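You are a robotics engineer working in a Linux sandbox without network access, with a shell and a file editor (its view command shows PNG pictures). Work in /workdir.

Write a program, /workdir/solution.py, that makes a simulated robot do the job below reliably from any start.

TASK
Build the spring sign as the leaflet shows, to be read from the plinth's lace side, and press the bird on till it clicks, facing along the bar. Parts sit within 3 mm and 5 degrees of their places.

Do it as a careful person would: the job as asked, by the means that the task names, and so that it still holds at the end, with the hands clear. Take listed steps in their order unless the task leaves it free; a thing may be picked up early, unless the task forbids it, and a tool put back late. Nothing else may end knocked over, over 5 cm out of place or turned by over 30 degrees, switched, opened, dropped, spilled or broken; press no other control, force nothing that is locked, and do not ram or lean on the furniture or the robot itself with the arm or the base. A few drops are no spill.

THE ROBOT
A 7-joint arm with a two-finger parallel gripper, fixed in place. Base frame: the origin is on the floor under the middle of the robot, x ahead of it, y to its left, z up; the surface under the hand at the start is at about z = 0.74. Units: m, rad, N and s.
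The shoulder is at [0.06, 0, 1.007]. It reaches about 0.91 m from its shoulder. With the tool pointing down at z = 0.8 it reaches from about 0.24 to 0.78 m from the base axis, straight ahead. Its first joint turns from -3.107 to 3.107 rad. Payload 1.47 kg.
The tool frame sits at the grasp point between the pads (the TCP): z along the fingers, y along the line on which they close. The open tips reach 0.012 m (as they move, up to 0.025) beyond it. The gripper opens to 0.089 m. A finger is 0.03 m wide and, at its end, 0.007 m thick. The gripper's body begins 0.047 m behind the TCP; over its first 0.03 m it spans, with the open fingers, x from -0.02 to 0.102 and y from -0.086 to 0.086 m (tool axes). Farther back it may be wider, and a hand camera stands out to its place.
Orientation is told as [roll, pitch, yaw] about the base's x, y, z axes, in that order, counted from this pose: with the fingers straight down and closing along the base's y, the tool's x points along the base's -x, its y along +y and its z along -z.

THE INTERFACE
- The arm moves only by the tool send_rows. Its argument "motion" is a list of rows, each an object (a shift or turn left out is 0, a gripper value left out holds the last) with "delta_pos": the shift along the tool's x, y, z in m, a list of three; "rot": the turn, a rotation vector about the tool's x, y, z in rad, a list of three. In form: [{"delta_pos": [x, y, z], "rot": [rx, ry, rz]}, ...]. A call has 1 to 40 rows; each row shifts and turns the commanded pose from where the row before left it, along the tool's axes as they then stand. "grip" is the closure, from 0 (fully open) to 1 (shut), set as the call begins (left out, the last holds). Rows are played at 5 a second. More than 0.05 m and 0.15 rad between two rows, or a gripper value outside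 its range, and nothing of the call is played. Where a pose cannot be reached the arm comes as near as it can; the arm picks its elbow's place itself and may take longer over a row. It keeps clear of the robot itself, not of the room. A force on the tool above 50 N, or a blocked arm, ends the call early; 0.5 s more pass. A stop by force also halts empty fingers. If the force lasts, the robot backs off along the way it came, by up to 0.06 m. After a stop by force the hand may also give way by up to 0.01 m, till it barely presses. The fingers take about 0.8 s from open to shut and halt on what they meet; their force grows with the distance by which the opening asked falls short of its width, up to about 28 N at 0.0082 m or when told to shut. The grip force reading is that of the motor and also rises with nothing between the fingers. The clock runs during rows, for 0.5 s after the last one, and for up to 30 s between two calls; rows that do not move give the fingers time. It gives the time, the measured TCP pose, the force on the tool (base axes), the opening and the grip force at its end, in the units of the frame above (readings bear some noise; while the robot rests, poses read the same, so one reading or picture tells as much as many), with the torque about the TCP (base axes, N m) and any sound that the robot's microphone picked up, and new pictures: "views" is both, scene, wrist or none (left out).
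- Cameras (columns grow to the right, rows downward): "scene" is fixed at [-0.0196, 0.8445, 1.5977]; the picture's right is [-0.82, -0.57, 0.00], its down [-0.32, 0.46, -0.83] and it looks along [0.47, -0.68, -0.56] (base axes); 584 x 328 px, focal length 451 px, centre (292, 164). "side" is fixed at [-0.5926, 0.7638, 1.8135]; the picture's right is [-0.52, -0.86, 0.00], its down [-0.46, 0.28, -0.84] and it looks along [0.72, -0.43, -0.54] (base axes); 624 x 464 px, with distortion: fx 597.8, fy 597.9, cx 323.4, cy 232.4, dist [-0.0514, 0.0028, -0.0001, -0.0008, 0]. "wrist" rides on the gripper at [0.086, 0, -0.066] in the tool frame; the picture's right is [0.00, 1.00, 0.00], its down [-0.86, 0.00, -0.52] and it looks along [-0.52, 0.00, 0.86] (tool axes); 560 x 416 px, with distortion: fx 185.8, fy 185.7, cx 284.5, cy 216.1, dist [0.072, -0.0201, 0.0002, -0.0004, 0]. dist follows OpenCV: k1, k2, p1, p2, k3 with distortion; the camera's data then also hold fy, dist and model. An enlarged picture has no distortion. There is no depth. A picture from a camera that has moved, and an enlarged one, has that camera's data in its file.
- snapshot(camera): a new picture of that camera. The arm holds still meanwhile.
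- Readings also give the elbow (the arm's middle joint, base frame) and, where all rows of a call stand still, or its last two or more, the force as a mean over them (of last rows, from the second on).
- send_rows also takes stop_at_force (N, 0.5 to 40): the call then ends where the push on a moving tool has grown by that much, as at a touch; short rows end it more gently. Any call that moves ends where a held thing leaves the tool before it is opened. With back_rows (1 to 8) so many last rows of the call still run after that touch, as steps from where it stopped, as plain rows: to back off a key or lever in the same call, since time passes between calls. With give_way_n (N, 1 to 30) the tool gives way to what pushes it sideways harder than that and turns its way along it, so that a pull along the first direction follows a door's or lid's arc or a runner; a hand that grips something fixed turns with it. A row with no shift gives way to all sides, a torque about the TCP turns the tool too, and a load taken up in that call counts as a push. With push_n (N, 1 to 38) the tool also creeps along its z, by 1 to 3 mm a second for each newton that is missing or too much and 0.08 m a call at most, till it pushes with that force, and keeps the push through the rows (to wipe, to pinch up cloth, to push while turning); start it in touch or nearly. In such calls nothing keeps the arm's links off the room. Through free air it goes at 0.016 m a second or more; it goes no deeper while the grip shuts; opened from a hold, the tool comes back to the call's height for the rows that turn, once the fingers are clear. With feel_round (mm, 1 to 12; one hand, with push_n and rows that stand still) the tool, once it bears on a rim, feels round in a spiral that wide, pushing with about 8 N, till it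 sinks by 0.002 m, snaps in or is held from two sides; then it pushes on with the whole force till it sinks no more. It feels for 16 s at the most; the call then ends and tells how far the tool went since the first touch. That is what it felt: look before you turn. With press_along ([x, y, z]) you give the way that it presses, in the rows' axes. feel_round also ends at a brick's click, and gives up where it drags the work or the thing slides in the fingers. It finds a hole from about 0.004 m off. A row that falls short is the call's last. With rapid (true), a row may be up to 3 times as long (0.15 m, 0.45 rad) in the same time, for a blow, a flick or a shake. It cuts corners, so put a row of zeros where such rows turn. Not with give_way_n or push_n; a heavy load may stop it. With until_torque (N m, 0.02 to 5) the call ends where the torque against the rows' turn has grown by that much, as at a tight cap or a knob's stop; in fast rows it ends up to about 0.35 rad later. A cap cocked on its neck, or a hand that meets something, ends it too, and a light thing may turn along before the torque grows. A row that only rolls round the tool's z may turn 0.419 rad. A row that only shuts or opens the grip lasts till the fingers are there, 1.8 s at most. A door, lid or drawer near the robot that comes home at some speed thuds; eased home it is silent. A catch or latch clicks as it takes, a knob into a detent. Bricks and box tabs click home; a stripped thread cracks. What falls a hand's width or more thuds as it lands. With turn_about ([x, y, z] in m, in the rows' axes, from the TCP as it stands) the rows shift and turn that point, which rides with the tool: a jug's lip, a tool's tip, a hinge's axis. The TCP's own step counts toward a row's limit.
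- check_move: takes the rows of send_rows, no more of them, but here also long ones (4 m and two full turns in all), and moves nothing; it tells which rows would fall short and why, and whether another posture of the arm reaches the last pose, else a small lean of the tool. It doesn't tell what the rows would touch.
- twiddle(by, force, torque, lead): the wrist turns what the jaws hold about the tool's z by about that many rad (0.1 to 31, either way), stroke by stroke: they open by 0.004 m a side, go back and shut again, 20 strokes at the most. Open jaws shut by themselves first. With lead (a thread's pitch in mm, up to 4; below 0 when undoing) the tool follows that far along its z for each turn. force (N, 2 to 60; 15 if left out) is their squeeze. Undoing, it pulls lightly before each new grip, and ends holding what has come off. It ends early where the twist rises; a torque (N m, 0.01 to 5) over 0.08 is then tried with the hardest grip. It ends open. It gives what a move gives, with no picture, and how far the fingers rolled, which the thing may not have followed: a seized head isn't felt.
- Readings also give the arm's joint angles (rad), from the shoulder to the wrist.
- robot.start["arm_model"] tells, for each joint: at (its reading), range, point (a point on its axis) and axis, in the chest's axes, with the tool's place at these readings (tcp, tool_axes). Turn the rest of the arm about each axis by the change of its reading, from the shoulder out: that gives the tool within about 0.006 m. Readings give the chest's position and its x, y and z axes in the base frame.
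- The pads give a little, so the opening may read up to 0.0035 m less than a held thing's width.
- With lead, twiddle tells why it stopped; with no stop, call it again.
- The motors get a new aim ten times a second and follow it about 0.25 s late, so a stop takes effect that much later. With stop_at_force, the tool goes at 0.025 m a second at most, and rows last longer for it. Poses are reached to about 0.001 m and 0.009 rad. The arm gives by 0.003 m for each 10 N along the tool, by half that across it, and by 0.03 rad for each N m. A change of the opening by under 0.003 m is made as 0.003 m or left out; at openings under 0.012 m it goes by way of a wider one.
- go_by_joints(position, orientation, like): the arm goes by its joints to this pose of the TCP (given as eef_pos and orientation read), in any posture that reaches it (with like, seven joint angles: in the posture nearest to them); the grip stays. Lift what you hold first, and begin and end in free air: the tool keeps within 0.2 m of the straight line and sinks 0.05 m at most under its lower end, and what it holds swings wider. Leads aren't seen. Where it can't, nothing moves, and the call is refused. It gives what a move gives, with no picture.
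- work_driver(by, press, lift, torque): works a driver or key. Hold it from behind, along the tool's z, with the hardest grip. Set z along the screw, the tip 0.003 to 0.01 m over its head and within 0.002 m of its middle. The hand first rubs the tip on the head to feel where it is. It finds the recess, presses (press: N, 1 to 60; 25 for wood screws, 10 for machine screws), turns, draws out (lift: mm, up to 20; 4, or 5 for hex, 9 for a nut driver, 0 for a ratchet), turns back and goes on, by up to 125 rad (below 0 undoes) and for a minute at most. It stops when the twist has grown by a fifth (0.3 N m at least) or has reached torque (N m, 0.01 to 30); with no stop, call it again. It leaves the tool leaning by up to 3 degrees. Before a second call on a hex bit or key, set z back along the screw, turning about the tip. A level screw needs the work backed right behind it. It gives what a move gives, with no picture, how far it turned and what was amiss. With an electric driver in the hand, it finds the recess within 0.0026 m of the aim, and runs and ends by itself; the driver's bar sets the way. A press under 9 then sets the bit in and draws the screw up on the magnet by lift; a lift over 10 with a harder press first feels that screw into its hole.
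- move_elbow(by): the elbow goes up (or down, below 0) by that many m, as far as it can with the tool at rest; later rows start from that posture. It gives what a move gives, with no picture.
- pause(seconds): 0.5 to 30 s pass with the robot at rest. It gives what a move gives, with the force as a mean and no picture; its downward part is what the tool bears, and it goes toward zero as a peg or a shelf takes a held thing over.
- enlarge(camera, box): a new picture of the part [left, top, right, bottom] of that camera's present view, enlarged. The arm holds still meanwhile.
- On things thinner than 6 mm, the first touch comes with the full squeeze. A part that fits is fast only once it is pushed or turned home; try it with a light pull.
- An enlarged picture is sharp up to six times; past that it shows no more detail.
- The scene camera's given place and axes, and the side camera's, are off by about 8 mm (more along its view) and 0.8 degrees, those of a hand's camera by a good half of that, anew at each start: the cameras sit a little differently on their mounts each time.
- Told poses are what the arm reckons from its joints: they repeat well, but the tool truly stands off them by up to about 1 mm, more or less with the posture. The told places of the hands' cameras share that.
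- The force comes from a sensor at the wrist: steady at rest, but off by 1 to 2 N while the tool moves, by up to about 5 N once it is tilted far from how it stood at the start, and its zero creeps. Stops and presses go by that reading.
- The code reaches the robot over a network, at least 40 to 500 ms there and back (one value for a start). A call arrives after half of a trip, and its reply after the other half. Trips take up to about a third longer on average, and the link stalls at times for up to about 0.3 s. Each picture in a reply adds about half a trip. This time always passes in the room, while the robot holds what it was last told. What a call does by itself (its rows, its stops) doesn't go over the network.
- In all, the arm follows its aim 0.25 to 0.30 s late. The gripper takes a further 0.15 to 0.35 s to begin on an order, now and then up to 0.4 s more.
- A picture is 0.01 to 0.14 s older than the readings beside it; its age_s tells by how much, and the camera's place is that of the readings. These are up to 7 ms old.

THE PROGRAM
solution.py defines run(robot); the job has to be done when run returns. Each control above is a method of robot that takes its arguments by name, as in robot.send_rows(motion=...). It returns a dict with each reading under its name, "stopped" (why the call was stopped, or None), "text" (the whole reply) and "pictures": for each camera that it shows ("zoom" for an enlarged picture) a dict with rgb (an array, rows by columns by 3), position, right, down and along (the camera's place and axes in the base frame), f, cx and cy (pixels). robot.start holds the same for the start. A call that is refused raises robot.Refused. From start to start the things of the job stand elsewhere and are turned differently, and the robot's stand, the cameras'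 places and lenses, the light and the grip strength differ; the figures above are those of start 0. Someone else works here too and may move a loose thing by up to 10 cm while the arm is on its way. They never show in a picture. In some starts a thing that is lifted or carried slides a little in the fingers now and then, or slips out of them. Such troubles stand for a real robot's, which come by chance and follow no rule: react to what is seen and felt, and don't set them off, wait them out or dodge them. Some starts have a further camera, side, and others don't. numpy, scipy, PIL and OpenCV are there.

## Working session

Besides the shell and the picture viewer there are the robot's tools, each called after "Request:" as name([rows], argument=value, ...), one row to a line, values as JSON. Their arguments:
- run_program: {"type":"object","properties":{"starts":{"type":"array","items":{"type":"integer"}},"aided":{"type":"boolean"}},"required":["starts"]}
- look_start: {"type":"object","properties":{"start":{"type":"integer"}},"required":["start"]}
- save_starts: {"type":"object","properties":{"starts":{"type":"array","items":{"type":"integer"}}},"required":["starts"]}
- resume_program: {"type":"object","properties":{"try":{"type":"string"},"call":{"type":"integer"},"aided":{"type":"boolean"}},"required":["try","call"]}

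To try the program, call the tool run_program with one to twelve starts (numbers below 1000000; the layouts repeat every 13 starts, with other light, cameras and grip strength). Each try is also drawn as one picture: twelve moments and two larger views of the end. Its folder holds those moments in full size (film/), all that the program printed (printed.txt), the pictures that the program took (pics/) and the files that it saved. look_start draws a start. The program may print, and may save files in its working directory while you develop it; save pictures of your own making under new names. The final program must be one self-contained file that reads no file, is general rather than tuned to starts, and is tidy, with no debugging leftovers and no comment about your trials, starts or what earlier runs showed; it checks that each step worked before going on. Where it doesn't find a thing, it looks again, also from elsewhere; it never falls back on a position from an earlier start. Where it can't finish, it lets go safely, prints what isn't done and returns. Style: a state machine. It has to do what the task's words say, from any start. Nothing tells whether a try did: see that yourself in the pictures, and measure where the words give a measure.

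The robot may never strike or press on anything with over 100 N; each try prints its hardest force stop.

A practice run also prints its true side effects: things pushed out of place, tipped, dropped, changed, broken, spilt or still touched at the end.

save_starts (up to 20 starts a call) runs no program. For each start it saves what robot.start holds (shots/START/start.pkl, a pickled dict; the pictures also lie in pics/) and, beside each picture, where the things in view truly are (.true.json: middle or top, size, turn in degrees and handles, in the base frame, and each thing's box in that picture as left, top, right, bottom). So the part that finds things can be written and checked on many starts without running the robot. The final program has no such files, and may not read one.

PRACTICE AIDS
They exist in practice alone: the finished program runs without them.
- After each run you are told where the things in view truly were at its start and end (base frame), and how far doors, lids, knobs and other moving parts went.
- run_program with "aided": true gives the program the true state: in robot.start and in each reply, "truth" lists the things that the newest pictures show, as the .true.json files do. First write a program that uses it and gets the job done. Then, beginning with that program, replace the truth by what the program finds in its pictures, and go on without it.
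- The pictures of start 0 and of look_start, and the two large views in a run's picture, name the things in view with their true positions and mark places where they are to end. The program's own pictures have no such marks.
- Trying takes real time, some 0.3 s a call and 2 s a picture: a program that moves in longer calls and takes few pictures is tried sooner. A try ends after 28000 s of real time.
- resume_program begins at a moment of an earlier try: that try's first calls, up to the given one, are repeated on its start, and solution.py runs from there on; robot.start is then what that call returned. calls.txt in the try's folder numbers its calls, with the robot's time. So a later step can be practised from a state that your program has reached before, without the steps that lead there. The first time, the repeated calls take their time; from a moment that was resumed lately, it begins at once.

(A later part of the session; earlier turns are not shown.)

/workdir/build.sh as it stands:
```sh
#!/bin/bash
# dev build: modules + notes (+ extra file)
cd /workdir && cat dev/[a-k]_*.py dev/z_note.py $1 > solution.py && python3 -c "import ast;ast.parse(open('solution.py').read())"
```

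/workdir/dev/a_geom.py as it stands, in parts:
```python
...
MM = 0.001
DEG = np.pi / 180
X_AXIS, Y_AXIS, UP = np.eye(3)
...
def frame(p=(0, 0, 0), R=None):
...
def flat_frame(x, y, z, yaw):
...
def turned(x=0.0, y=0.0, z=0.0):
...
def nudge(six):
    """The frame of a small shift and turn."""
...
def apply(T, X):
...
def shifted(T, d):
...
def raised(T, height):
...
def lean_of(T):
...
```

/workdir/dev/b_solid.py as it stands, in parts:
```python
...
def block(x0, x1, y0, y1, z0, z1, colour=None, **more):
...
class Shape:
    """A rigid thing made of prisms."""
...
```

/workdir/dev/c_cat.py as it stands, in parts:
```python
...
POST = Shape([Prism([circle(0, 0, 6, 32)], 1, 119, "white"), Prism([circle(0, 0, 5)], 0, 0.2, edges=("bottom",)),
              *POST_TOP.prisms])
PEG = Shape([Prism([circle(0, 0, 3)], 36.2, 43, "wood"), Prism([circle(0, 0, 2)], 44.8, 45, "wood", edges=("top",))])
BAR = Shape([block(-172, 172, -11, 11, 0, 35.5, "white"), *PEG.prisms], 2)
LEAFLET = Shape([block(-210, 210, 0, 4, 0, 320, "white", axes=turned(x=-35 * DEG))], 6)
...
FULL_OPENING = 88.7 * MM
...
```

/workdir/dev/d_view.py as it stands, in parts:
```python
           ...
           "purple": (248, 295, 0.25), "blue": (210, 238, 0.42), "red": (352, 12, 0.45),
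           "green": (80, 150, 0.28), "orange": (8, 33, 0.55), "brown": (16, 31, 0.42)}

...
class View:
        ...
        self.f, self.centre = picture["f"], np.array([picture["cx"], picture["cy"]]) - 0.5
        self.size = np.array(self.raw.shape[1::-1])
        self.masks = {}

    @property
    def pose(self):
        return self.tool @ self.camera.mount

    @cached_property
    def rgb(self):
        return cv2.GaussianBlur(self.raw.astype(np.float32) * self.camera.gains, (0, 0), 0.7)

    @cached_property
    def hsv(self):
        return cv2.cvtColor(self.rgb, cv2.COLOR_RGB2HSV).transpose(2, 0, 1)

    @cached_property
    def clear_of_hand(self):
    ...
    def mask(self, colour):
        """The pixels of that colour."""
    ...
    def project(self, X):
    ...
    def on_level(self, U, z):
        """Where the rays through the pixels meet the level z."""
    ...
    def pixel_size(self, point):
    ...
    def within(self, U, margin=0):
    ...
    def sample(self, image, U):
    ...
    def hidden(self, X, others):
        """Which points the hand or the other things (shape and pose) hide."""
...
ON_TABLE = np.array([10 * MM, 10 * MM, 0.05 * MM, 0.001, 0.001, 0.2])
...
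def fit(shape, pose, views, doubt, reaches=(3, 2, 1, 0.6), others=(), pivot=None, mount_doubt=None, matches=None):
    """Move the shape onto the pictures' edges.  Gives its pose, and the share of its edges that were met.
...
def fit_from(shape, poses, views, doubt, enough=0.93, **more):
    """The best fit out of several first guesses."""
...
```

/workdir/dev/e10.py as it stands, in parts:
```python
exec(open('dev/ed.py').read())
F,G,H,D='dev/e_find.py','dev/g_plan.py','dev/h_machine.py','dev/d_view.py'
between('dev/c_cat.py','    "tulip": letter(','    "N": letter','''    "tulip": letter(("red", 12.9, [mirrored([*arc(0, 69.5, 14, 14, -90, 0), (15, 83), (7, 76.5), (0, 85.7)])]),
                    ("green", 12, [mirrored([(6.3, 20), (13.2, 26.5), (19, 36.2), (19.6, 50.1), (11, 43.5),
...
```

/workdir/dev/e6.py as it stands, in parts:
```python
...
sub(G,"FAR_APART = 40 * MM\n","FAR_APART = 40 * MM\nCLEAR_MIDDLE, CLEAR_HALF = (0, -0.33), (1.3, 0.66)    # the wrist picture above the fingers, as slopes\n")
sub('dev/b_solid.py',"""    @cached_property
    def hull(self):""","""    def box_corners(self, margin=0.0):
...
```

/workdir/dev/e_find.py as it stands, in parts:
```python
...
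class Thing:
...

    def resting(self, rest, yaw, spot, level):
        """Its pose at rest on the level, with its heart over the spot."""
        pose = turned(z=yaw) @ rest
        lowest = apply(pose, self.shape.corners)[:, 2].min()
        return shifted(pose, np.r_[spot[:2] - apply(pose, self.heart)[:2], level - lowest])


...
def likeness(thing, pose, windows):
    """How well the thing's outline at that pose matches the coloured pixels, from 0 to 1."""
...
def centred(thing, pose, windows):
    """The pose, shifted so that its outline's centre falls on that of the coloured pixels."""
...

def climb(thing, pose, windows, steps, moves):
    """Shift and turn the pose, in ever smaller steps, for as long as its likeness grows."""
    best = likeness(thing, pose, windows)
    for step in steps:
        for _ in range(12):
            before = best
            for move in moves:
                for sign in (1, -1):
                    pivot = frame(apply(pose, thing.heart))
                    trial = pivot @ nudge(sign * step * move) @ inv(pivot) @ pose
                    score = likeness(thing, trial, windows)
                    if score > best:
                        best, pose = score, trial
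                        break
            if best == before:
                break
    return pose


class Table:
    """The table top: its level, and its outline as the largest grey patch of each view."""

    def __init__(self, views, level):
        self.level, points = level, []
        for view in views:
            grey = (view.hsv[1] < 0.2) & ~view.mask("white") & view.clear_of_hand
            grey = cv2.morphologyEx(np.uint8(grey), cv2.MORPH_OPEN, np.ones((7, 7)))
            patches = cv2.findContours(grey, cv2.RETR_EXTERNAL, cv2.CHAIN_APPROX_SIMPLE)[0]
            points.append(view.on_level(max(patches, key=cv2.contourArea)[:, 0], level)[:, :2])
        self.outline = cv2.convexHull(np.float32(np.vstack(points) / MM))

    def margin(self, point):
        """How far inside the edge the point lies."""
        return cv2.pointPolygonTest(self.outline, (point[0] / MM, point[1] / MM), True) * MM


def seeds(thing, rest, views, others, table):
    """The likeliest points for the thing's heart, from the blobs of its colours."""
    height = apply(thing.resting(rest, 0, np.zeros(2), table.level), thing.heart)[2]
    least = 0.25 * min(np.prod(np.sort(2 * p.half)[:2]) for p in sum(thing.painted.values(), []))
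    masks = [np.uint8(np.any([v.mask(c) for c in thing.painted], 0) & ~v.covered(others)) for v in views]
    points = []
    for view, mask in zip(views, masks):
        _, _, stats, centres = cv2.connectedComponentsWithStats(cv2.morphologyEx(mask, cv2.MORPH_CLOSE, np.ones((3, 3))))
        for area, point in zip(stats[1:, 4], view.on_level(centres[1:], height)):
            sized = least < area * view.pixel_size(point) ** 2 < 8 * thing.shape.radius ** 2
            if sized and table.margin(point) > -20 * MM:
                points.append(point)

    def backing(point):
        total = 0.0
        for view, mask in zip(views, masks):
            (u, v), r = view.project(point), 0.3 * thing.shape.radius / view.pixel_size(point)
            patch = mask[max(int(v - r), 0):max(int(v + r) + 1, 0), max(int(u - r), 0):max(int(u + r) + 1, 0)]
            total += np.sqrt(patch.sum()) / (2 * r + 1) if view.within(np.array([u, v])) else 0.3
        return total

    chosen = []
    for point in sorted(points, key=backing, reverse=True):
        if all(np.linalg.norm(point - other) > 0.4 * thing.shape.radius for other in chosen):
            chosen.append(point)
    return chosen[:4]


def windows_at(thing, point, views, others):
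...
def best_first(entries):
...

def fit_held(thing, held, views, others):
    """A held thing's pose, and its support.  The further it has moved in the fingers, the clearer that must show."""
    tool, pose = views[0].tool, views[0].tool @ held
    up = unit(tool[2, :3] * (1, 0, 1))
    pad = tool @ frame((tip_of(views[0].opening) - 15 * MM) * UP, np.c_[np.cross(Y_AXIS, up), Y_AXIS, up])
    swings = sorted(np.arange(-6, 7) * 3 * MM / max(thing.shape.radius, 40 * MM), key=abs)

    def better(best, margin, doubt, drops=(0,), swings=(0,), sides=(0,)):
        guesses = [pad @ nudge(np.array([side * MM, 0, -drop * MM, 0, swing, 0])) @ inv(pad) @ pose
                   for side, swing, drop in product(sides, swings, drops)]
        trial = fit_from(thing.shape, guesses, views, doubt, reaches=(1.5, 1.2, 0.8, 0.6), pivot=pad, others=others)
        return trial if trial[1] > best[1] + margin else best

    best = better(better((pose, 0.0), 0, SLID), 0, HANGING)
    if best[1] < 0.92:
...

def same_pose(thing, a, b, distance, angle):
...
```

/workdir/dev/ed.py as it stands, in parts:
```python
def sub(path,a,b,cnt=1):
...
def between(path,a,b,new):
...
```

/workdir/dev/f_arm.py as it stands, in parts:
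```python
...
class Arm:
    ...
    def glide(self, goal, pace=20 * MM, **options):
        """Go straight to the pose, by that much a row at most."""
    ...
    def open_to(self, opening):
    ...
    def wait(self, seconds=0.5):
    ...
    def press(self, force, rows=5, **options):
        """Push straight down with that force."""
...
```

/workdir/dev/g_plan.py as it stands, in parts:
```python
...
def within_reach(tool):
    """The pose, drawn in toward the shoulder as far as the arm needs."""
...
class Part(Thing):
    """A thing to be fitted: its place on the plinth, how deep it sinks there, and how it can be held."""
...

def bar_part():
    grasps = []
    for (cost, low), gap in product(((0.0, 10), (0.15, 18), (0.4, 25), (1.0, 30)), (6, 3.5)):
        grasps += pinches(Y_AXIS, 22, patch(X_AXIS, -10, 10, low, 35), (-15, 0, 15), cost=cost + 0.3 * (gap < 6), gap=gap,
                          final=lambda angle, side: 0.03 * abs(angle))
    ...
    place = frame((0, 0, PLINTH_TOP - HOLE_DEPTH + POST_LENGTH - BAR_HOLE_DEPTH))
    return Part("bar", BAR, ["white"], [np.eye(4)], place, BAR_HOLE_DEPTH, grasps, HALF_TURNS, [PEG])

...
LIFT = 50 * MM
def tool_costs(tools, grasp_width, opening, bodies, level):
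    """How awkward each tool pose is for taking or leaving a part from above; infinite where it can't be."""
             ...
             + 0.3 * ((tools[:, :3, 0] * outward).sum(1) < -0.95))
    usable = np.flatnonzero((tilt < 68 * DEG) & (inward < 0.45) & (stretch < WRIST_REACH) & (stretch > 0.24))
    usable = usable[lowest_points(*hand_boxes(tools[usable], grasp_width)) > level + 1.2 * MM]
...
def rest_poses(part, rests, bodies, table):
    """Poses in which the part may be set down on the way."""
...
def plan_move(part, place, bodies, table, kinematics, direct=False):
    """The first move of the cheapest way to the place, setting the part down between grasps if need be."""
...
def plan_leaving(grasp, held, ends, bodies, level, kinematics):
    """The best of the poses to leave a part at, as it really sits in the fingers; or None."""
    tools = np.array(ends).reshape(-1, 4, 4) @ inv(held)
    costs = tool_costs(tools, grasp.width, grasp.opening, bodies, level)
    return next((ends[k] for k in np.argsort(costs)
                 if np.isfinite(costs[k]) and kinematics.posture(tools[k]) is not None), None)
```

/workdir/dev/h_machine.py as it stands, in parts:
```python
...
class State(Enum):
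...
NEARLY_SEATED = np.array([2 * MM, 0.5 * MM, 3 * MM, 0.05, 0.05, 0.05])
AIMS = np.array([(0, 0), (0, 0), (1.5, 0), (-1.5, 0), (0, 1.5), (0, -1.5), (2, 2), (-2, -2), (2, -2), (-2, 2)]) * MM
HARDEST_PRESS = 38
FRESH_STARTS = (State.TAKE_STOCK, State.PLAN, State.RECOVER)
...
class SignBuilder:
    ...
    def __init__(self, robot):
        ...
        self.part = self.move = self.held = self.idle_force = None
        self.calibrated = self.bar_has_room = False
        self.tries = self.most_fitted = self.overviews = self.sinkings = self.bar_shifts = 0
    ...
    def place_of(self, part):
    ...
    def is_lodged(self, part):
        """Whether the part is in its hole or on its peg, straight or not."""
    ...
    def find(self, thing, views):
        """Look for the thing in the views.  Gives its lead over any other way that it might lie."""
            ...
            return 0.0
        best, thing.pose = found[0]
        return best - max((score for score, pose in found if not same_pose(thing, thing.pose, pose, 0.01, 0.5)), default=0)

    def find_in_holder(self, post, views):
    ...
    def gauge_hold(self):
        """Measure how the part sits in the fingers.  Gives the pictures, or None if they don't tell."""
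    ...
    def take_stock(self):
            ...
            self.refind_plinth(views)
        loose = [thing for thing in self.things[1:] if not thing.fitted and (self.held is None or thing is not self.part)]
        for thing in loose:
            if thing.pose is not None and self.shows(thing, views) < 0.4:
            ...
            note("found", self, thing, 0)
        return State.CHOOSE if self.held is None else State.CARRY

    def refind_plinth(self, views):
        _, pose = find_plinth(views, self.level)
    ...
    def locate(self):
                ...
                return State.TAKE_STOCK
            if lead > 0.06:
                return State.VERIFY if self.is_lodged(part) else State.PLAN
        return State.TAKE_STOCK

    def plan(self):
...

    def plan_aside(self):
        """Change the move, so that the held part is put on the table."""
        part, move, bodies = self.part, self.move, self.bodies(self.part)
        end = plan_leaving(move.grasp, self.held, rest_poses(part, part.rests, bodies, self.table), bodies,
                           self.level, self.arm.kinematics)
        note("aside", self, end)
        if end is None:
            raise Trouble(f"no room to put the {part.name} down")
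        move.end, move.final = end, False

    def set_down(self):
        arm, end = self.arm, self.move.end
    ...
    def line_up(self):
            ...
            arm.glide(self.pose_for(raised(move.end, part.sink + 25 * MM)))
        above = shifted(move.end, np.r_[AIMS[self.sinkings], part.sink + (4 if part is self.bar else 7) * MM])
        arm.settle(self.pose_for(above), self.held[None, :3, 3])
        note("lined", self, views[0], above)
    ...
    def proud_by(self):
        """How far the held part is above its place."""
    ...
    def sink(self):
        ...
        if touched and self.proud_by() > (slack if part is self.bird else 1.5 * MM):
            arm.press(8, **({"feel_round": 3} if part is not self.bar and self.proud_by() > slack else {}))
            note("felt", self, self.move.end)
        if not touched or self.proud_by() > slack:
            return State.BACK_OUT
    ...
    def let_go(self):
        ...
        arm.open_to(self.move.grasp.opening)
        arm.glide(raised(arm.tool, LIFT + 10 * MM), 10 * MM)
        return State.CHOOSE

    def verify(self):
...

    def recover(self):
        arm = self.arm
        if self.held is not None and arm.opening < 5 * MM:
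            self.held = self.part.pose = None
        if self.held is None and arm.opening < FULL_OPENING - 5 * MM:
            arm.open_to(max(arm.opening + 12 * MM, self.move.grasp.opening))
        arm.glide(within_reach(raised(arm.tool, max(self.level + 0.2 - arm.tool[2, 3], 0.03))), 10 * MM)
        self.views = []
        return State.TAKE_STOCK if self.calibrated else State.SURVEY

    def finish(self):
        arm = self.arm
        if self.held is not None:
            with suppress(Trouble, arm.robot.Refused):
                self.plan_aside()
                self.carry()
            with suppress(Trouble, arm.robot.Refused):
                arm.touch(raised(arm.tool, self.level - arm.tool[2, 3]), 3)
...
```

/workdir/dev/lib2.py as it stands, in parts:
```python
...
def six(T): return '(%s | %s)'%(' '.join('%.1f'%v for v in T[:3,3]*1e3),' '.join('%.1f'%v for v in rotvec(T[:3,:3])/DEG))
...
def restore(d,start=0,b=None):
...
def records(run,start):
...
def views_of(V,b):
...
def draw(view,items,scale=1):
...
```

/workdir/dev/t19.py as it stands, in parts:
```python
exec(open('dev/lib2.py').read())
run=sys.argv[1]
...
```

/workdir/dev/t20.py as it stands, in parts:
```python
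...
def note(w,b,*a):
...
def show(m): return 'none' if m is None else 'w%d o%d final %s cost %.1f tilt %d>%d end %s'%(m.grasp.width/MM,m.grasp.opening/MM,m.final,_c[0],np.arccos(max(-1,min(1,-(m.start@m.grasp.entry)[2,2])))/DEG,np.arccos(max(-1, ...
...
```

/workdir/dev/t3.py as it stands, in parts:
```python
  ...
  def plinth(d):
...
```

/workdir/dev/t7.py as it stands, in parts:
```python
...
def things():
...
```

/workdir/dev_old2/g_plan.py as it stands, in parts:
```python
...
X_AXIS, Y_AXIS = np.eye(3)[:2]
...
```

```bash
cd /workdir && rm -rf dev_old4 && cp -r dev dev_old4 && cat > /tmp/e1.py <<'EOF'
exec(open('dev/ed.py').read())
H='dev/h_machine.py';G='dev/g_plan.py'
sub(H,'''AIMS = np.array([(0, 0), (0, 0), (1.5, 0), (-1.5, 0), (0, 1.5), (0, -1.5), (2, 2), (-2, -2), (2, -2), (-2, 2)]) * MM
''','''AIMS = 1.3 * MM * np.array([(0, 0), (0, 0), (1, 0), (-1, 0), (0, 1), (0, -1), (1.5, 1.5), (-1.5, -1.5), (1.5, -1.5), (-1.5, 1.5)])
''')
sub(H,'''        above = shifted(move.end, np.r_[AIMS[self.sinkings], part.sink + (4 if part is self.bar else 7) * MM])
''','''        offset = np.r_[AIMS[self.sinkings], part.sink + (4 if part is self.bar else 7) * MM]
        above = shifted(move.end, self.plinth.pose[:3, :3] @ offset)
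''')
sub(H,'''            arm.press(8, **({"feel_round": 3} if part is not self.bar and self.proud_by() > slack else {}))
            note("felt", self, self.move.end)
''','''            arm.press(8)
            note("felt", self, self.move.end)
        if touched and self.proud_by() > slack and part not in (self.bar, self.bird):
            arm.press(8, feel_round=3)
            note("felt", self, self.move.end)
''')
between(H,'''    def plan_aside(self):''','''    def set_down(self):''','''    def plan_aside(self):
        """Change the move, so that the held part is put on the table at another spot, or else back."""
        part, move = self.part, self.move
        bodies = self.bodies(part) + [(part.shape, move.end)] * (not move.final)
        end = plan_leaving(move.grasp, self.held, rest_poses(part, part.rests, bodies, self.table), bodies,
                           self.level, self.arm.kinematics)
        note("aside", self, end)
        move.end, move.final = move.start if end is None else end, False

''')
between(H,'''    def recover(self):''','''    def finish(self):''','''    def recover(self):
        arm = self.arm
        self.views, self.stock_taken = [], False
        arm.wait(1.0)
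        if self.held is not None and arm.opening < 5 * MM:
            self.held = self.part.pose = None
        if self.held is None and arm.opening < FULL_OPENING - 5 * MM:
            arm.open_to(max(arm.opening + 12 * MM, self.move.grasp.opening))
        rise = max(self.level + 0.2 - arm.tool[2, 3], 0.03) if self.held is None else 0.03
        arm.glide(within_reach(raised(arm.tool, rise)), 10 * MM)
        if self.held is not None:
            self.gauge_hold()
            self.plan_aside()
            return State.CARRY
        return State.TAKE_STOCK if self.calibrated else State.SURVEY

''')
sub(H,'''        loose = [thing for thing in self.things[1:] if not thing.fitted and (self.held is None or thing is not self.part)]
''','''        loose = [thing for thing in self.things[1:] if not thing.fitted]
''')
sub(H,'''        return State.CHOOSE if self.held is None else State.CARRY

    def refind''','''        self.stock_taken = True
        return State.CHOOSE

    def refind''')
sub(H,'''        self.calibrated = self.bar_has_room = False''','''        self.calibrated = self.stock_taken = self.bar_has_room = False''')
sub(H,'''        arm.glide(raised(arm.tool, LIFT + 10 * MM), 10 * MM)
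        return State.CHOOSE
''','''        arm.glide(raised(arm.tool, LIFT + 10 * MM), 10 * MM)
        return State.CHOOSE if self.stock_taken else State.TAKE_STOCK
''')
sub(G,'''    costs = tool_costs(tools, grasp.width, grasp.opening, bodies, level)
    return next(''','''    costs = tool_costs(tools, grasp.width, grasp.opening, bodies, level - 4 * MM)
    return next(''')
sub(G,'(inward < 0.45)','(inward < 0.65)')
EOF
python3 /tmp/e1.py && ./build.sh && cat dev/ed.py && cat > dev/t26.py <<'EOF'
exec(open('dev/t20.py').read().split('run=sys.argv')[0])
run=sys.argv[1]
for st in map(int,sys.argv[2:]):
    S=pickle.load(open(f'runs/{run}_start{st}/states.pkl','rb'))
    k=min(c for c,(n,d) in S.items() if n in('LOCATE',))
    b=restore(S[k][1],st);t=time.time()
    for p in b.parts[:-1]: p.pose=b.place_of(p)
    p=b.bird;print(st,six(p.pose))
    for i in range(3):
        m=plan_move(p,b.place_of(p),b.bodies(p),b.table,b.arm.kinematics)
        print('  ',p.name,show(m),'%.1fs'%(time.time()-t))
        if m is None or m.final: break
        p.pose=m.end
EOF
OMP_NUM_THREADS=1 python3 dev/t26.py 019 27 28 29 30 31 32 33 34 36 37 38
```

```text
def sub(path,a,b,cnt=1):
    s=open(path).read()
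    assert a in s,(path,a[:60])
    open(path,'w').write(s.replace(a,b,cnt))
def between(path,a,b,new):
    s=open(path).read();i=s.index(a);j=s.index(b,i) if b else len(s)
    open(path,'w').write(s[:i]+new+s[j:])
27 (512.2 -402.2 753.9 | 91.9 43.2 36.9)
   bird w55 o69 final False cost 8.5 tilt 0>1 end (425.8 -388.9 753.9 | 88.8 -51.3 -43.8) 2.6s
   bird w55 o69 final False cost 4.6 tilt 58>40 end (423.3 -380.0 741.0 | 0.0 0.0 0.0) 4.3s
   bird w12 o32 final True cost 0.0 tilt 0>0 end (636.8 -66.0 899.2 | 0.0 -0.0 -78.9) 4.3s
28 (556.2 -146.9 752.4 | 86.3 57.1 48.8)
   bird w55 o69 final False cost 6.1 tilt 34>65 end (543.3 -140.0 739.5 | 0.0 0.0 0.0) 1.7s
   bird w12 o32 final True cost 0.0 tilt 0>0 end (671.4 39.9 897.5 | -0.0 -0.0 -79.0) 1.7s
29 (450.8 -204.0 753.4 | 16.9 -128.8 -110.1)
   bird w55 o69 final False cost 4.6 tilt 58>40 end (463.3 -200.0 740.5 | 0.0 0.0 0.0) 1.7s
   bird w12 o32 final True cost 0.0 tilt 0>0 end (636.9 4.9 898.8 | 0.1 0.0 -78.9) 1.7s
30 (886.7 -153.6 753.1 | 82.0 -65.6 -56.0)
   bird w55 o69 final False cost 4.8 tilt 39>59 end (640.0 -236.7 740.3 | 0.0 0.0 90.0) 1.6s
   bird w12 o32 final True cost 0.0 tilt 0>0 end (637.5 76.1 898.3 | 0.1 0.0 -78.8) 1.7s
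31 (425.8 -210.7 753.2 | 24.5 -124.5 -106.3)
   bird w55 o69 final False cost 5.0 tilt 63>35 end (418.4 -217.2 740.4 | 0.0 0.0 120.0) 1.6s
   bird w12 o32 final True cost 0.0 tilt 0>0 end (636.6 3.9 898.5 | -0.0 -0.1 -78.9) 1.6s
32 (494.4 -118.9 753.3 | 90.2 48.0 41.0)
   bird w55 o69 final False cost 7.6 tilt 34>65 end (503.3 -120.0 740.4 | 0.0 0.0 0.0) 1.7s
   bird w12 o32 final True cost 0.0 tilt 0>0 end (637.1 5.4 898.7 | 0.0 -0.0 -78.7) 1.8s
33 (816.0 -205.1 752.9 | 94.3 -35.2 -30.0)
   bird w44 o60 final False cost 10.5 tilt 20>19 end (647.9 -303.2 752.9 | 75.9 -75.9 -64.8) 1.7s
   bird w55 o69 final False cost 4.6 tilt 58>40 end (618.4 -297.2 740.0 | 0.0 0.0 120.0) 3.5s
   bird w12 o32 final True cost 0.0 tilt 0>0 end (638.9 3.8 897.9 | 0.0 -0.1 -79.2) 3.5s
34 (488.7 -242.4 753.0 | 5.4 -134.5 -114.9)
   bird w55 o69 final False cost 4.6 tilt 58>40 end (483.3 -240.0 740.2 | 0.0 0.0 0.0) 1.8s
   bird w12 o32 final True cost 0.0 tilt 0>0 end (637.1 4.8 898.2 | 0.1 0.0 -78.9) 1.9s
36 (481.6 -101.3 753.1 | 72.5 -80.7 -68.9)
   bird w55 o69 final False cost 8.5 tilt 1>1 end (496.8 -197.5 753.1 | 96.5 -25.9 -22.1) 1.7s
   bird w55 o69 final False cost 4.6 tilt 58>40 end (503.3 -200.0 740.2 | 0.0 0.0 0.0) 3.3s
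   bird w12 o32 final True cost 0.0 tilt 0>0 end (636.8 5.2 898.2 | 0.1 0.0 -78.9) 3.4s
37 (633.0 -406.4 754.1 | 91.5 -44.2 -37.7)
   bird w55 o69 final False cost 4.7 tilt 39>59 end (582.8 -358.4 741.2 | 0.0 0.0 30.0) 1.6s
   bird w12 o32 final True cost 0.0 tilt 0>0 end (636.1 -65.7 899.2 | 0.1 0.0 -79.0) 1.6s
38 (738.6 -319.7 752.2 | 97.9 17.0 14.6)
   bird w55 o69 final False cost 9.0 tilt 26>26 end (636.8 -277.5 752.2 | 96.5 -25.9 -22.1) 1.5s
   bird w55 o69 final False cost 4.6 tilt 54>45 end (618.4 -297.2 739.3 | 0.0 0.0 120.0) 3.1s
   bird w12 o32 final True cost 0.0 tilt 0>0 end (635.9 4.9 897.3 | 0.0 -0.0 -78.7) 3.2s
```

```bash
cd /workdir && cat dev/t19.py; cat > dev/t27.py <<'EOF'
exec(open('dev/lib2.py').read())
_s=search;log=[]
def search(*a):
    t=time.time();r=_s(*a);log.append((a[0].name,r[0][0] if r else 0,time.time()-t));return r
run=sys.argv[1]
for st in map(int,sys.argv[2:]):
    out={'stock':[],'locate':[]}
    for kind,call,V,prior,d in records(run,st):
        if kind not in out: continue
        b=restore(d,st);views=views_of(V,b);log.clear()
        if kind=='locate': b.find(b.part,views)
        else:
            b.views=views;b.take_stock()
        out[kind]+=['%s %.2f'%(n[:4],s) for n,s,t in log]+['|']*(kind=='stock')
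    print(st,'stock',' '.join(out['stock']));print(st,'locate',' '.join(out['locate']),flush=True)
EOF
export OMP_NUM_THREADS=1; (timeout 570 python3 dev/t27.py 019 27 30 33 > /tmp/a.txt 2>&1 &  timeout 570 python3 dev/t27.py 019 29 34 37 > /tmp/b.txt 2>&1; wait); cat /tmp/a.txt /tmp/b.txt | cut -c1-600
```

```text
exec(open('dev/lib2.py').read())
run=sys.argv[1]
for st in map(int,sys.argv[3:]):
    for kind,call,V,prior,d in records(run,st):
        if kind=='locate':
            b=restore(d,st)
            if b.part.name not in sys.argv[2].split(','): continue
            views=views_of(V,b)
            for g in (prior,None):
                b.part.pose=g;t=time.time();lead=b.find(b.part,views)
                print(st,call,b.part.name,'prior',six(prior),'->',six(b.part.pose) if b.part.pose is not None else None,'%.2f %.1fs'%(lead,time.time()-t))
27 stock leaf 0.65 bar 0.78 post 0.50 S 0.67 P 0.75 R 0.69 tuli 0.51 N 0.77 G 0.66 bird 0.74 | leaf 0.65 bar 0.75 post 0.66 R 0.66 tuli 0.51 N 0.79 G 0.66 bird 0.72 | leaf 0.64 bar 0.65 post 0.49 G 0.61 righ 0.03 bird 0.74 | leaf 0.62 bar 0.66 post 0.72 bird 0.74 | leaf 0.68 post 0.81 bird 0.67 | leaf 0.62 post 0.78 bird 0.59 |
27 locate S 0.82 P 0.83 R 0.82 R 0.80 R 0.84 R 0.80 tuli 0.63 N 0.85 N 0.79 G 0.80 bar 0.67 bird 0.74 bird 0.77 bird 0.86 bird 0.88
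30 stock leaf 0.62 bar 0.64 post 0.56 S 0.78 P 0.74 R 0.70 tuli 0.42 N 0.76 G 0.71 bird 0.76 |
30 locate bar 0.62 S 0.84 S 0.75 P 0.82 R 0.77 tuli 0.59 N 0.81 G 0.83 bar 0.55 bird 0.82 bird 0.83
33 stock leaf 0.62 bar 0.64 post 0.62 S 0.75 P 0.60 R 0.75 tuli 0.53 N 0.75 G 0.63 bird 0.72 | leaf 0.63 bar 0.68 post 0.70 S 0.40 P 0.75 R 0.80 tuli 0.39 N 0.75 G 0.71 bird 0.73 | leaf 0.62 bar 0.69 post 0.71 S 0.67 P 0.57 R 0.78 tuli 0.49 N 0.78 G 0.70 bird 0.73 | leaf 0.63 bar 0.67 post 0.72 R 0.73 tuli 0.55 N 0.79 G 0.68 bird 0.69 | leaf 0.45 bar 0.36 post 0.81 bird 0.73 | leaf 0.39 bar 0.45 post 0.80 bird 0.76 | leaf 0.44 bar 0.71 post 0.77 bird 0.76 | leaf 0.45 bar 0.62 post 0.82 bird 0.74 | leaf 0.38 bar 0.59 post 0.77 bird 0.75 | leaf 0.46 bar 0.63 post 0.78 bird 0.77 | leaf 0.44 bar 0
33 locate bar 0.66 S 0.75 S 0.81 P 0.84 R 0.80 R 0.83 tuli 0.58 N 0.81 G 0.82 G 0.79 bar 0.62 bar 0.33 bar 0.37 bar 0.33 bar 0.37 bar 0.41 bar 0.41 bar 0.44 bar 0.44 bar 0.45
29 stock leaf 0.58 bar 0.74 post 0.55 S 0.69 P 0.66 R 0.79 tuli 0.47 N 0.74 G 0.72 bird 0.67 | leaf 0.57 bar 0.64 post 0.68 G 0.72 bird 0.67 | leaf 0.61 post 0.80 bird 0.54 | leaf 0.58 post 0.79 bird 0.38 | leaf 0.56 post 0.77 bird 0.54 | leaf 0.59 post 0.79 bird 0.37 |
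29 locate S 0.84 P 0.80 R 0.81 tuli 0.58 N 0.83 G 0.78 G 0.82 bar 0.67 bird 0.88 bird 0.81 bird 0.70 bird 0.80
34 stock leaf 0.60 bar 0.73 post 0.63 S 0.82 P 0.82 R 0.73 tuli 0.44 N 0.72 G 0.69 bird 0.64 | leaf 0.64 bar 0.75 post 0.73 P 0.74 R 0.76 tuli 0.46 N 0.71 G 0.68 bird 0.67 | leaf 0.60 bar 0.73 post 0.75 P 0.76 R 0.74 tuli 0.45 N 0.75 G 0.67 bird 0.63 | leaf 0.61 bar 0.75 post 0.77 N 0.73 G 0.67 bird 0.70 |
34 locate S 0.84 S 0.82 P 0.84 P 0.78 P 0.71 P 0.62 P 0.75 P 0.82 R 0.86 tuli 0.53 N 0.84 N 0.84 G 0.82 bar 0.76 bird 0.87 bird 0.84
37 stock leaf 0.59 bar 0.68 post 0.57 S 0.65 P 0.64 R 0.71 tuli 0.43 N 0.71 G 0.60 bird 0.68 | leaf 0.60 bar 0.66 post 0.66 S 0.62 P 0.70 R 0.71 tuli 0.44 N 0.71 G 0.60 bird 0.70 |
37 locate bar 0.69 S 0.81 P 0.86 R 0.79 tuli 0.59 N 0.79 G 0.81 bar 0.62 bird 0.77 bird 0.88
```

```bash
cd /workdir && cat > dev/t28.py <<'EOF'
exec(open('dev/lib2.py').read())
for st in (27,29,30,31,33,34,36,37,38):
    n=0
    for kind,call,V,prior,d in records('019',st):
        if kind not in('stock','locate'): continue
        b=restore(d,st)
        if kind=='locate' and b.part is not b.bar: continue
        if b.bar.pose is None or b.bar.fitted: continue
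        views=views_of(V,b);n+=1
        if n>2: break
        pose=fit(BAR,b.bar.pose,views,ON_TABLE,(6,4,3,2))[0]
        X=apply(pose,np.outer([39,41,43],UP)*MM);s=''
        for v in views:
            U=v.project(X)
            if v.within(U).all() and not v.hidden(X,[]).any():
                h=v.sample(v.hsv.transpose(1,2,0),U)[:,0].mean(0);s+=' (%d %.2f %d|%.1f)'%(*h,v.pixel_size(X[0])/MM)
        print(st,kind,s)
EOF
OMP_NUM_THREADS=1 python3 dev/t28.py
```

```text
27 stock  (36 0.26 156|1.9) (37 0.26 183|1.9) (39 0.19 154|1.9) (34 0.28 164|1.9) (38 0.24 171|1.9)
27 stock  (35 0.29 128|1.9) (37 0.27 157|1.9) (36 0.23 144|1.9) (36 0.24 143|1.9) (39 0.22 112|1.9)
29 stock  (35 0.31 158|1.9) (35 0.26 133|1.9) (34 0.32 150|1.9) (34 0.32 168|1.9) (36 0.27 171|1.9)
29 locate  (37 0.37 189|0.8) (36 0.40 193|0.9)
30 locate  (37 0.36 195|1.0) (37 0.39 180|0.9)
30 locate  (36 0.44 149|0.8) (36 0.41 147|0.9)
31 locate  (35 0.39 132|0.8) (36 0.41 153|0.8)
33 locate  (38 0.36 179|1.1) (37 0.37 189|0.9)
33 stock  (37 0.27 164|2.0) (36 0.24 128|2.0) (36 0.30 158|2.0) (36 0.28 117|2.0)
34 stock  (35 0.28 143|2.0) (36 0.22 141|2.0) (35 0.21 156|2.0) (38 0.27 192|2.0) (35 0.24 128|2.0)
34 stock  (38 0.26 164|2.0) (36 0.21 139|2.0) (36 0.23 151|2.0) (36 0.28 134|2.0) (36 0.22 160|2.0)
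36 locate  (36 0.43 152|0.9) (36 0.40 170|0.9)
37 locate  (36 0.35 171|0.9) (36 0.36 168|0.9)
37 stock  (32 0.17 145|2.0) (34 0.20 172|2.0) (39 0.17 154|2.0) (36 0.22 176|2.0) (36 0.20 189|2.0)
38 locate  (35 0.39 176|1.1) (35 0.40 157|0.9)
38 locate  (35 0.39 149|0.8) (35 0.43 150|0.9)
```

```bash
cd /workdir && cat > /tmp/e2.py <<'EOF'
exec(open('dev/ed.py').read())
H='dev/h_machine.py';G='dev/g_plan.py';E='dev/e_find.py';D='dev/d_view.py';C='dev/c_cat.py';B='dev/b_solid.py'
sub(D,'"brown": (16, 31, 0.42)}','"brown": (16, 31, 0.42), "wood": (28, 46, 0.15)}')
sub(D,'''SLID = ''','''ANYHOW = np.array([10 * MM] * 3 + [0.2] * 3)
SLID = ''')
sub(B,'''    @cached_property
    def hull(self):''','''    def lowest(self, pose):
        return apply(pose, self.corners)[:, 2].min()

    @cached_property
    def hull(self):''')
sub(E,'''        lowest = apply(pose, self.shape.corners)[:, 2].min()
        return shifted(pose, np.r_[spot[:2] - apply(pose, self.heart)[:2], level - lowest])
''','''        return shifted(pose, np.r_[spot[:2] - apply(pose, self.heart)[:2], level - self.shape.lowest(pose)])
''')
between(E,'def climb(','class Table:','''def climb(thing, pose, windows, steps, on_level):
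    """Shift and turn the pose, in ever smaller steps, for as long as its likeness grows."""
    axes, best = pose[:3, :3] if on_level else np.eye(3), likeness(thing, pose, windows)
    moves = [np.r_[axis, 0, 0, 0] for axis in axes[:3 - on_level]]
    moves += [np.r_[0, 0, 0, axis / thing.spread(axis)] for axis in axes[2 * on_level:]]
    for step in steps:
        for _ in range(12):
            before = best
            for move in moves:
                for sign in (1, -1):
                    trial = pose @ frame(thing.heart) @ nudge(sign * step * move) @ frame(-thing.heart)
                    score = likeness(thing, trial, windows)
                    if score > best:
                        best, pose = score, trial
                        break
            if best == before:
                break
    return pose


''')
sub(E,'''    def resting(self''','''    def spread(self, axis):
        """How far it stands out from that axis through its heart."""
        return np.linalg.norm(np.cross(self.shape.corners - self.heart, axis), axis=1).max()

    def resting(self''')
sub(E,'''def seeds(thing, rest, views, others, table):
    """The likeliest points for the thing's heart, from the blobs of its colours."""
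    height = apply(thing.resting(rest, 0, np.zeros(2), table.level), thing.heart)[2]
''','''def seeds(thing, heights, views, others, table):
    """The likeliest points for the thing's heart at those heights, from the blobs of its colours."""
''')
sub(E,'''        for area, point in zip(stats[1:, 4], view.on_level(centres[1:], height)):
            sized = least < area * view.pixel_size(point) ** 2 < 8 * thing.shape.radius ** 2
            if sized and table.margin(point) > -20 * MM:
                points.append(point)
''','''        for height in heights:
            for area, point in zip(stats[1:, 4], view.on_level(centres[1:], height)):
                sized = least < area * view.pixel_size(point) ** 2 < 8 * thing.shape.radius ** 2
                if sized and table.margin(point) > -20 * MM:
                    points.append(point)
''')
between(E,'def search(','def fit_held(','''def turned_round(thing, up, place, windows, table):
    """With that direction of the thing up, the poses that match better than their neighbours in yaw."""
    count = max(24, int(2 * np.pi * thing.spread(up) / (18 * MM)))
    poses = [centred(thing, place(2 * np.pi * k / count), windows) for k in range(count)]
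    scores = np.array([likeness(thing, pose, windows) for pose in poses])
    peaks = np.flatnonzero((scores >= np.roll(scores, 1)) & (scores >= np.roll(scores, -1)))
    return [(scores[k], poses[k], windows) for k in peaks if table.margin(apply(poses[k], thing.shape.middle)) > -20 * MM]


def guesses_at_rest(thing, views, others, table):
    """Rough poses of the thing on the bare table, as (score, pose, windows)."""
    for rest in thing.rests:
        height = apply(thing.resting(rest, 0, np.zeros(2), table.level), thing.heart)[2]
        for seed in seeds(thing, [height], views, others, table):
            yield from turned_round(thing, rest[2, :3], lambda yaw: thing.resting(rest, yaw, seed, table.level),
                                    windows_at(thing, seed, views, others), table)


def guesses_tumbled(thing, views, others, table):
    """Rough poses of a thing that may lean or lie on something else, as (score, pose, windows)."""
    long_axis = np.eye(3)[np.argmax(thing.shape.hi - thing.shape.lo)]
    lying = turned(y=np.arcsin(long_axis[2]))
    steps = max(3, round(thing.shape.radius / (20 * MM)))
    for seed in seeds(thing, table.level + np.arange(8, 130, 6) * MM, views, others, table)[:2]:
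        windows = windows_at(thing, seed, views, others)
        for pitch in np.linspace(-90, 90, 2 * steps + 1):
            for roll in range(0, 1 if abs(pitch) == 90 or thing.shape is POST else 360, 45):
                tilt = turned(y=pitch * DEG) @ turned(x=roll * DEG) @ lying @ frame(-thing.heart)
                if -15 * MM < seed[2] + thing.shape.lowest(tilt) - table.level < 110 * MM:
                    yield from turned_round(thing, tilt[2, :3], lambda yaw: flat_frame(*seed, yaw) @ tilt, windows, table)


def by_its_peg(pose, views, others, level):
    """The bar's pose, or the same rolled half round, whichever has the peg where the views show wood."""
    def wood(trial):
        X, seen = apply(trial, np.outer((39, 41, 43), UP) * MM), [0.3] * 3
        for view in views:
            shown = view.within(view.project(X)) & ~view.hidden(X, [(BEAM, trial), *others])
            seen += [view.mask("wood")[v, u] for u, v in np.int32(view.project(X)[shown].round())]
        return np.mean(seen) - (BAR.lowest(trial) < level - 5 * MM)

    return max(pose, pose @ frame(BEAM.hi[2] * UP) @ turned(x=np.pi), key=wood)


def search(thing, views, others, table, guess=None):
    """The poses that explain the pictures, as (score, pose, support), the best first.  The guess is tried too."""
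    step = max(0.7 * MM, thing.shape.radius / 80)

    def judged(poses, on_level):
        pose, support = fit_from(thing.shape, poses, views, ON_TABLE if on_level else ANYHOW, 0.75, others=others,
                                 reaches=step / MM * np.array([4, 3, 2, 1.2]))
        if thing.shape is BAR:
            pose = by_its_peg(pose, views, others, table.level)
        score = support * likeness(thing, pose, windows_at(thing, apply(pose, thing.heart), views, others))
        return score * (1 if on_level else 0.88 * (thing.shape.lowest(pose) > table.level - 5 * MM)), pose, support

    def ranked(rough, on_level):
        starts = [climb(thing, pose, windows, step * np.array([4, 2, 1] if on_level else [8, 4, 2, 1]), on_level)
                  for _, pose, windows in best_first(rough)[:6 if on_level else 12]]
        found = best_first(judged([pose], on_level) for pose in starts + [guess] * (guess is not None))
        if found and thing.shape is BAR:
            slid = [found[0][1] @ frame(s * MM * X_AXIS) for s in sorted(range(-96, 97, 8), key=abs)]
            found[0] = judged(slid, on_level)
        return found

    found = ranked(guesses_at_rest(thing, views, others, table), True)
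    if len(thing.rests) > 1 and (not found or found[0][2] < 0.8):
        found += ranked(guesses_tumbled(thing, views, others, table), False)
    return best_first(found)


''')
sub(C,'''BAR = Shape([block(-172, 172, -11, 11, 0, 35.5, "white"), *PEG.prisms], 2)''','''BEAM = Shape([block(-172, 172, -11, 11, 0, 35.5, "white")])
BAR = Shape(BEAM.prisms + PEG.prisms, 2)''')
sub(H,'''        best, thing.pose = found[0]
        return best - max((score for score, pose in found if not same_pose(thing, thing.pose, pose, 0.01, 0.5)), default=0)
''','''        best, thing.pose, _ = found[0]
        rivals = [score for score, pose, _ in found if not same_pose(thing, thing.pose, pose, 0.01, 0.5)]
        return best - max(rivals, default=0)
''')
sub(H,'''            if lead > 0.06:
                return State.VERIFY if self.is_lodged(part) else State.PLAN
        return State.TAKE_STOCK
''','''            if lead > 0.06:
                break
        return State.VERIFY if self.is_lodged(part) else State.PLAN
''')
sub(G,'''    return Part("bar", BAR, ["white"], [np.eye(4)], place''','''    return Part("bar", BAR, ["white"], rests, place''')
sub(G,'''def bar_part():
    grasps = []
''','''def bar_part():
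    """A bar that lies on its side is righted by way of standing it on its end."""
    rests, grasps = [np.eye(4), turned(x=90 * DEG), turned(y=90 * DEG)], []
''')
EOF
python3 /tmp/e2.py && ./build.sh && cat > dev/t27.py <<'EOF'
exec(open('dev/lib2.py').read())
_s=search;log=[];_g=guesses_tumbled;T=[0]
def guesses_tumbled(*a):
    T[0]=1;return _g(*a)
def search(*a):
    t=time.time();T[0]=0;r=_s(*a)
    log.append('%s %.2f/%.2f%s'%(a[0].name[:4],*((r[0][0],r[0][2]) if r else (0,0)),(' T%ds lean%d'%(time.time()-t,lean_of(r[0][1])/DEG if r else -1))*T[0]));return r
run=sys.argv[1];kinds=sys.argv[2].split(',')
for st in map(int,sys.argv[3:]):
    out={'stock':[],'locate':[]};n=0
    for kind,call,V,prior,d in records(run,st):
        if kind not in kinds: continue
        b=restore(d,st);views=views_of(V,b);log.clear()
        if kind=='locate': b.find(b.part,views)
        elif n<1:
            b.views=views;b.held=None;b.take_stock();n+=1
        out[kind]+=log
    for k in kinds: print(st,k,', '.join(out[k]),flush=True)
EOF
export OMP_NUM_THREADS=1; (timeout 570 python3 dev/t27.py 019 stock,locate 27 30 32 38 > /tmp/a.txt 2>&1 &  timeout 570 python3 dev/t27.py 019 stock,locate 29 34 37 36 > /tmp/b.txt 2>&1; wait); cat /tmp/a.txt /tmp/b.txt | cut -c1-400
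```

```text
27 stock leaf 0.65/0.75, bar 0.78/0.94, post 0.49/0.81, S 0.67/0.81, P 0.75/0.88, R 0.69/0.83, tuli 0.51/0.85, N 0.77/0.89, G 0.66/0.82, bird 0.74/0.95
27 locate S 0.82/0.89, P 0.83/0.92, R 0.82/0.89, R 0.80/0.90, R 0.84/0.91, R 0.80/0.89, tuli 0.62/0.85, N 0.85/0.92, N 0.79/0.87, G 0.80/0.88, bar 0.67/0.96, bird 0.74/0.93, bird 0.77/0.94, bird 0.86/0.96, bird 0.88/0.96
30 stock leaf 0.62/0.75, bar 0.64/0.95, post 0.56/0.82, S 0.78/0.90, P 0.75/0.91, R 0.71/0.86, tuli 0.42/0.77 T5s lean0, N 0.76/0.86, G 0.71/0.86, bird 0.76/0.90
30 locate bar 0.62/0.91, S 0.84/0.90, S 0.75/0.87, P 0.82/0.93, R 0.77/0.87, tuli 0.59/0.80 T3s lean0, N 0.81/0.90, G 0.83/0.92, bar 0.55/0.97, bird 0.82/0.90, bird 0.83/0.94
32 stock leaf 0.68/0.79, bar 0.67/0.90, post 0.57/0.81, S 0.64/0.77 T5s lean0, P 0.53/0.75 T4s lean0, R 0.74/0.87, tuli 0.43/0.78 T7s lean0, N 0.66/0.79 T3s lean0, G 0.67/0.82, bird 0.72/0.89
32 locate S 0.84/0.90, S 0.82/0.89, P 0.78/0.90, R 0.80/0.87, tuli 0.60/0.80, N 0.81/0.90, G 0.81/0.89, bar 0.64/0.96, bird 0.75/0.93
38 stock leaf 0.62/0.72, bar 0.63/0.88, post 0.55/0.78, S 0.64/0.81, P 0.66/0.78 T3s lean0, R 0.76/0.86, tuli 0.44/0.79 T7s lean0, N 0.70/0.83, G 0.58/0.76 T3s lean0, bird 0.64/0.89
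38 locate bar 0.60/0.87, S 0.86/0.91, P 0.82/0.91, R 0.81/0.89, tuli 0.61/0.86, N 0.83/0.91, G 0.70/0.79 T2s lean0, bar 0.54/0.95, bird 0.76/0.94, bird 0.62/0.73 T2s lean99, bird 0.87/0.94
29 stock leaf 0.54/0.66, bar 0.74/0.91, post 0.55/0.80, S 0.69/0.82, P 0.66/0.83, R 0.79/0.89, tuli 0.47/0.78 T5s lean0, N 0.74/0.85, G 0.72/0.87, bird 0.67/0.83
29 locate S 0.84/0.90, P 0.80/0.89, R 0.81/0.89, tuli 0.58/0.80, N 0.83/0.92, G 0.78/0.87, G 0.82/0.91, bar 0.67/0.93, bird 0.88/0.96, bird 0.81/0.92, bird 0.70/0.81, bird 0.80/0.97
34 stock leaf 0.60/0.73, bar 0.73/0.93, post 0.62/0.87, S 0.83/0.93, P 0.82/0.92, R 0.73/0.84, tuli 0.44/0.84, N 0.72/0.83, G 0.69/0.86, bird 0.63/0.82
34 locate S 0.84/0.90, S 0.82/0.89, P 0.84/0.93, P 0.78/0.89, P 0.71/0.81, P 0.62/0.86, P 0.75/0.85, P 0.82/0.91, R 0.86/0.93, tuli 0.53/0.83, N 0.84/0.94, N 0.84/0.93, G 0.82/0.89, bar 0.76/0.97, bird 0.87/0.97, bird 0.84/0.98
37 stock leaf 0.60/0.72, bar 0.68/0.94, post 0.58/0.82, S 0.65/0.83, P 0.64/0.76 T4s lean0, R 0.71/0.85, tuli 0.43/0.76 T6s lean0, N 0.71/0.84, G 0.60/0.78 T4s lean0, bird 0.68/0.88
37 locate bar 0.69/0.91, S 0.81/0.87, P 0.86/0.94, R 0.79/0.87, tuli 0.59/0.82, N 0.79/0.88, G 0.81/0.90, bar 0.62/0.96, bird 0.77/0.88, bird 0.88/0.97
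36 stock leaf 0.49/0.58, bar 0.73/0.90, post 0.55/0.79, S 0.70/0.85, P 0.76/0.89, R 0.71/0.85, tuli 0.45/0.81, N 0.67/0.82, G 0.63/0.82, bird 0.60/0.80
36 locate S 0.83/0.91, P 0.80/0.92, R 0.82/0.91, tuli 0.60/0.84, N 0.80/0.89, G 0.84/0.93, bar 0.73/0.94, bird 0.87/0.96, bird 0.89/0.97, bird 0.87/0.97
```

```bash
cd /workdir && cat > dev/t29.py <<'EOF'
exec(open('dev/lib2.py').read())
run,st,name,first,count=sys.argv[1],int(sys.argv[2]),sys.argv[3],int(sys.argv[4]),int(sys.argv[5])
files=[];n=0
for kind,call,V,prior,d in records(run,st):
    if kind not in('stock','locate') or call<first: continue
    b=restore(d,st);p=[t for t in b.things if t.name==name][0]
    if kind=='locate' and b.part is not p: continue
    views=views_of(V,b);t=time.time();p.pose=None
    r=search(p,views,b.bodies(),b.table)
    print(call,kind,'%.0fs'%(time.time()-t),*['\n   %.2f %.2f %s up %s'%(s,u,six(q),q[2,:3]) for s,q,u in r[:3]])
    if r:
        vs=sorted(views,key=lambda v:np.linalg.norm(v.project(apply(r[0][1],p.shape.middle))-v.size/2))[:2]
        for k,v in enumerate(vs):
            f=f'/tmp/t29_{n}_{k}.jpg';cv2.imwrite(f,draw(v,[(p.shape,r[0][1])]));files.append(f)
    n+=1
    if n>=count: break
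import subprocess;subprocess.run(['python3','mont.py','v/a.jpg','4' if len(files)>4 else '2','450' if len(files)>4 else '560']+files)
EOF
OMP_NUM_THREADS=1 python3 dev/t29.py 019 33 bar 429 2
```

```text
442 stock 7s 
   0.30 0.44 (832.2 7.7 740.0 | -0.0 0.0 -94.5) up [ 0. -0.  1.] 
   0.30 0.43 (832.8 6.8 740.0 | -0.0 0.0 85.3) up [-0.  0.  1.] 
   0.22 0.34 (859.9 2.9 751.0 | 66.6 -73.3 -73.3) up [ 0.  1. -0.]
454 stock 2s 
   0.73 0.92 (1013.8 -49.5 751.0 | 89.1 14.9 14.8) up [-0.  1. -0.] 
   0.32 0.42 (954.8 -59.8 751.0 | 39.3 -102.9 -102.9) up [ 0.  1. -0.] 
   0.03 0.07 (919.9 422.1 912.0 | 7.9 89.7 -7.9) up [-1. -0.  0.]
```

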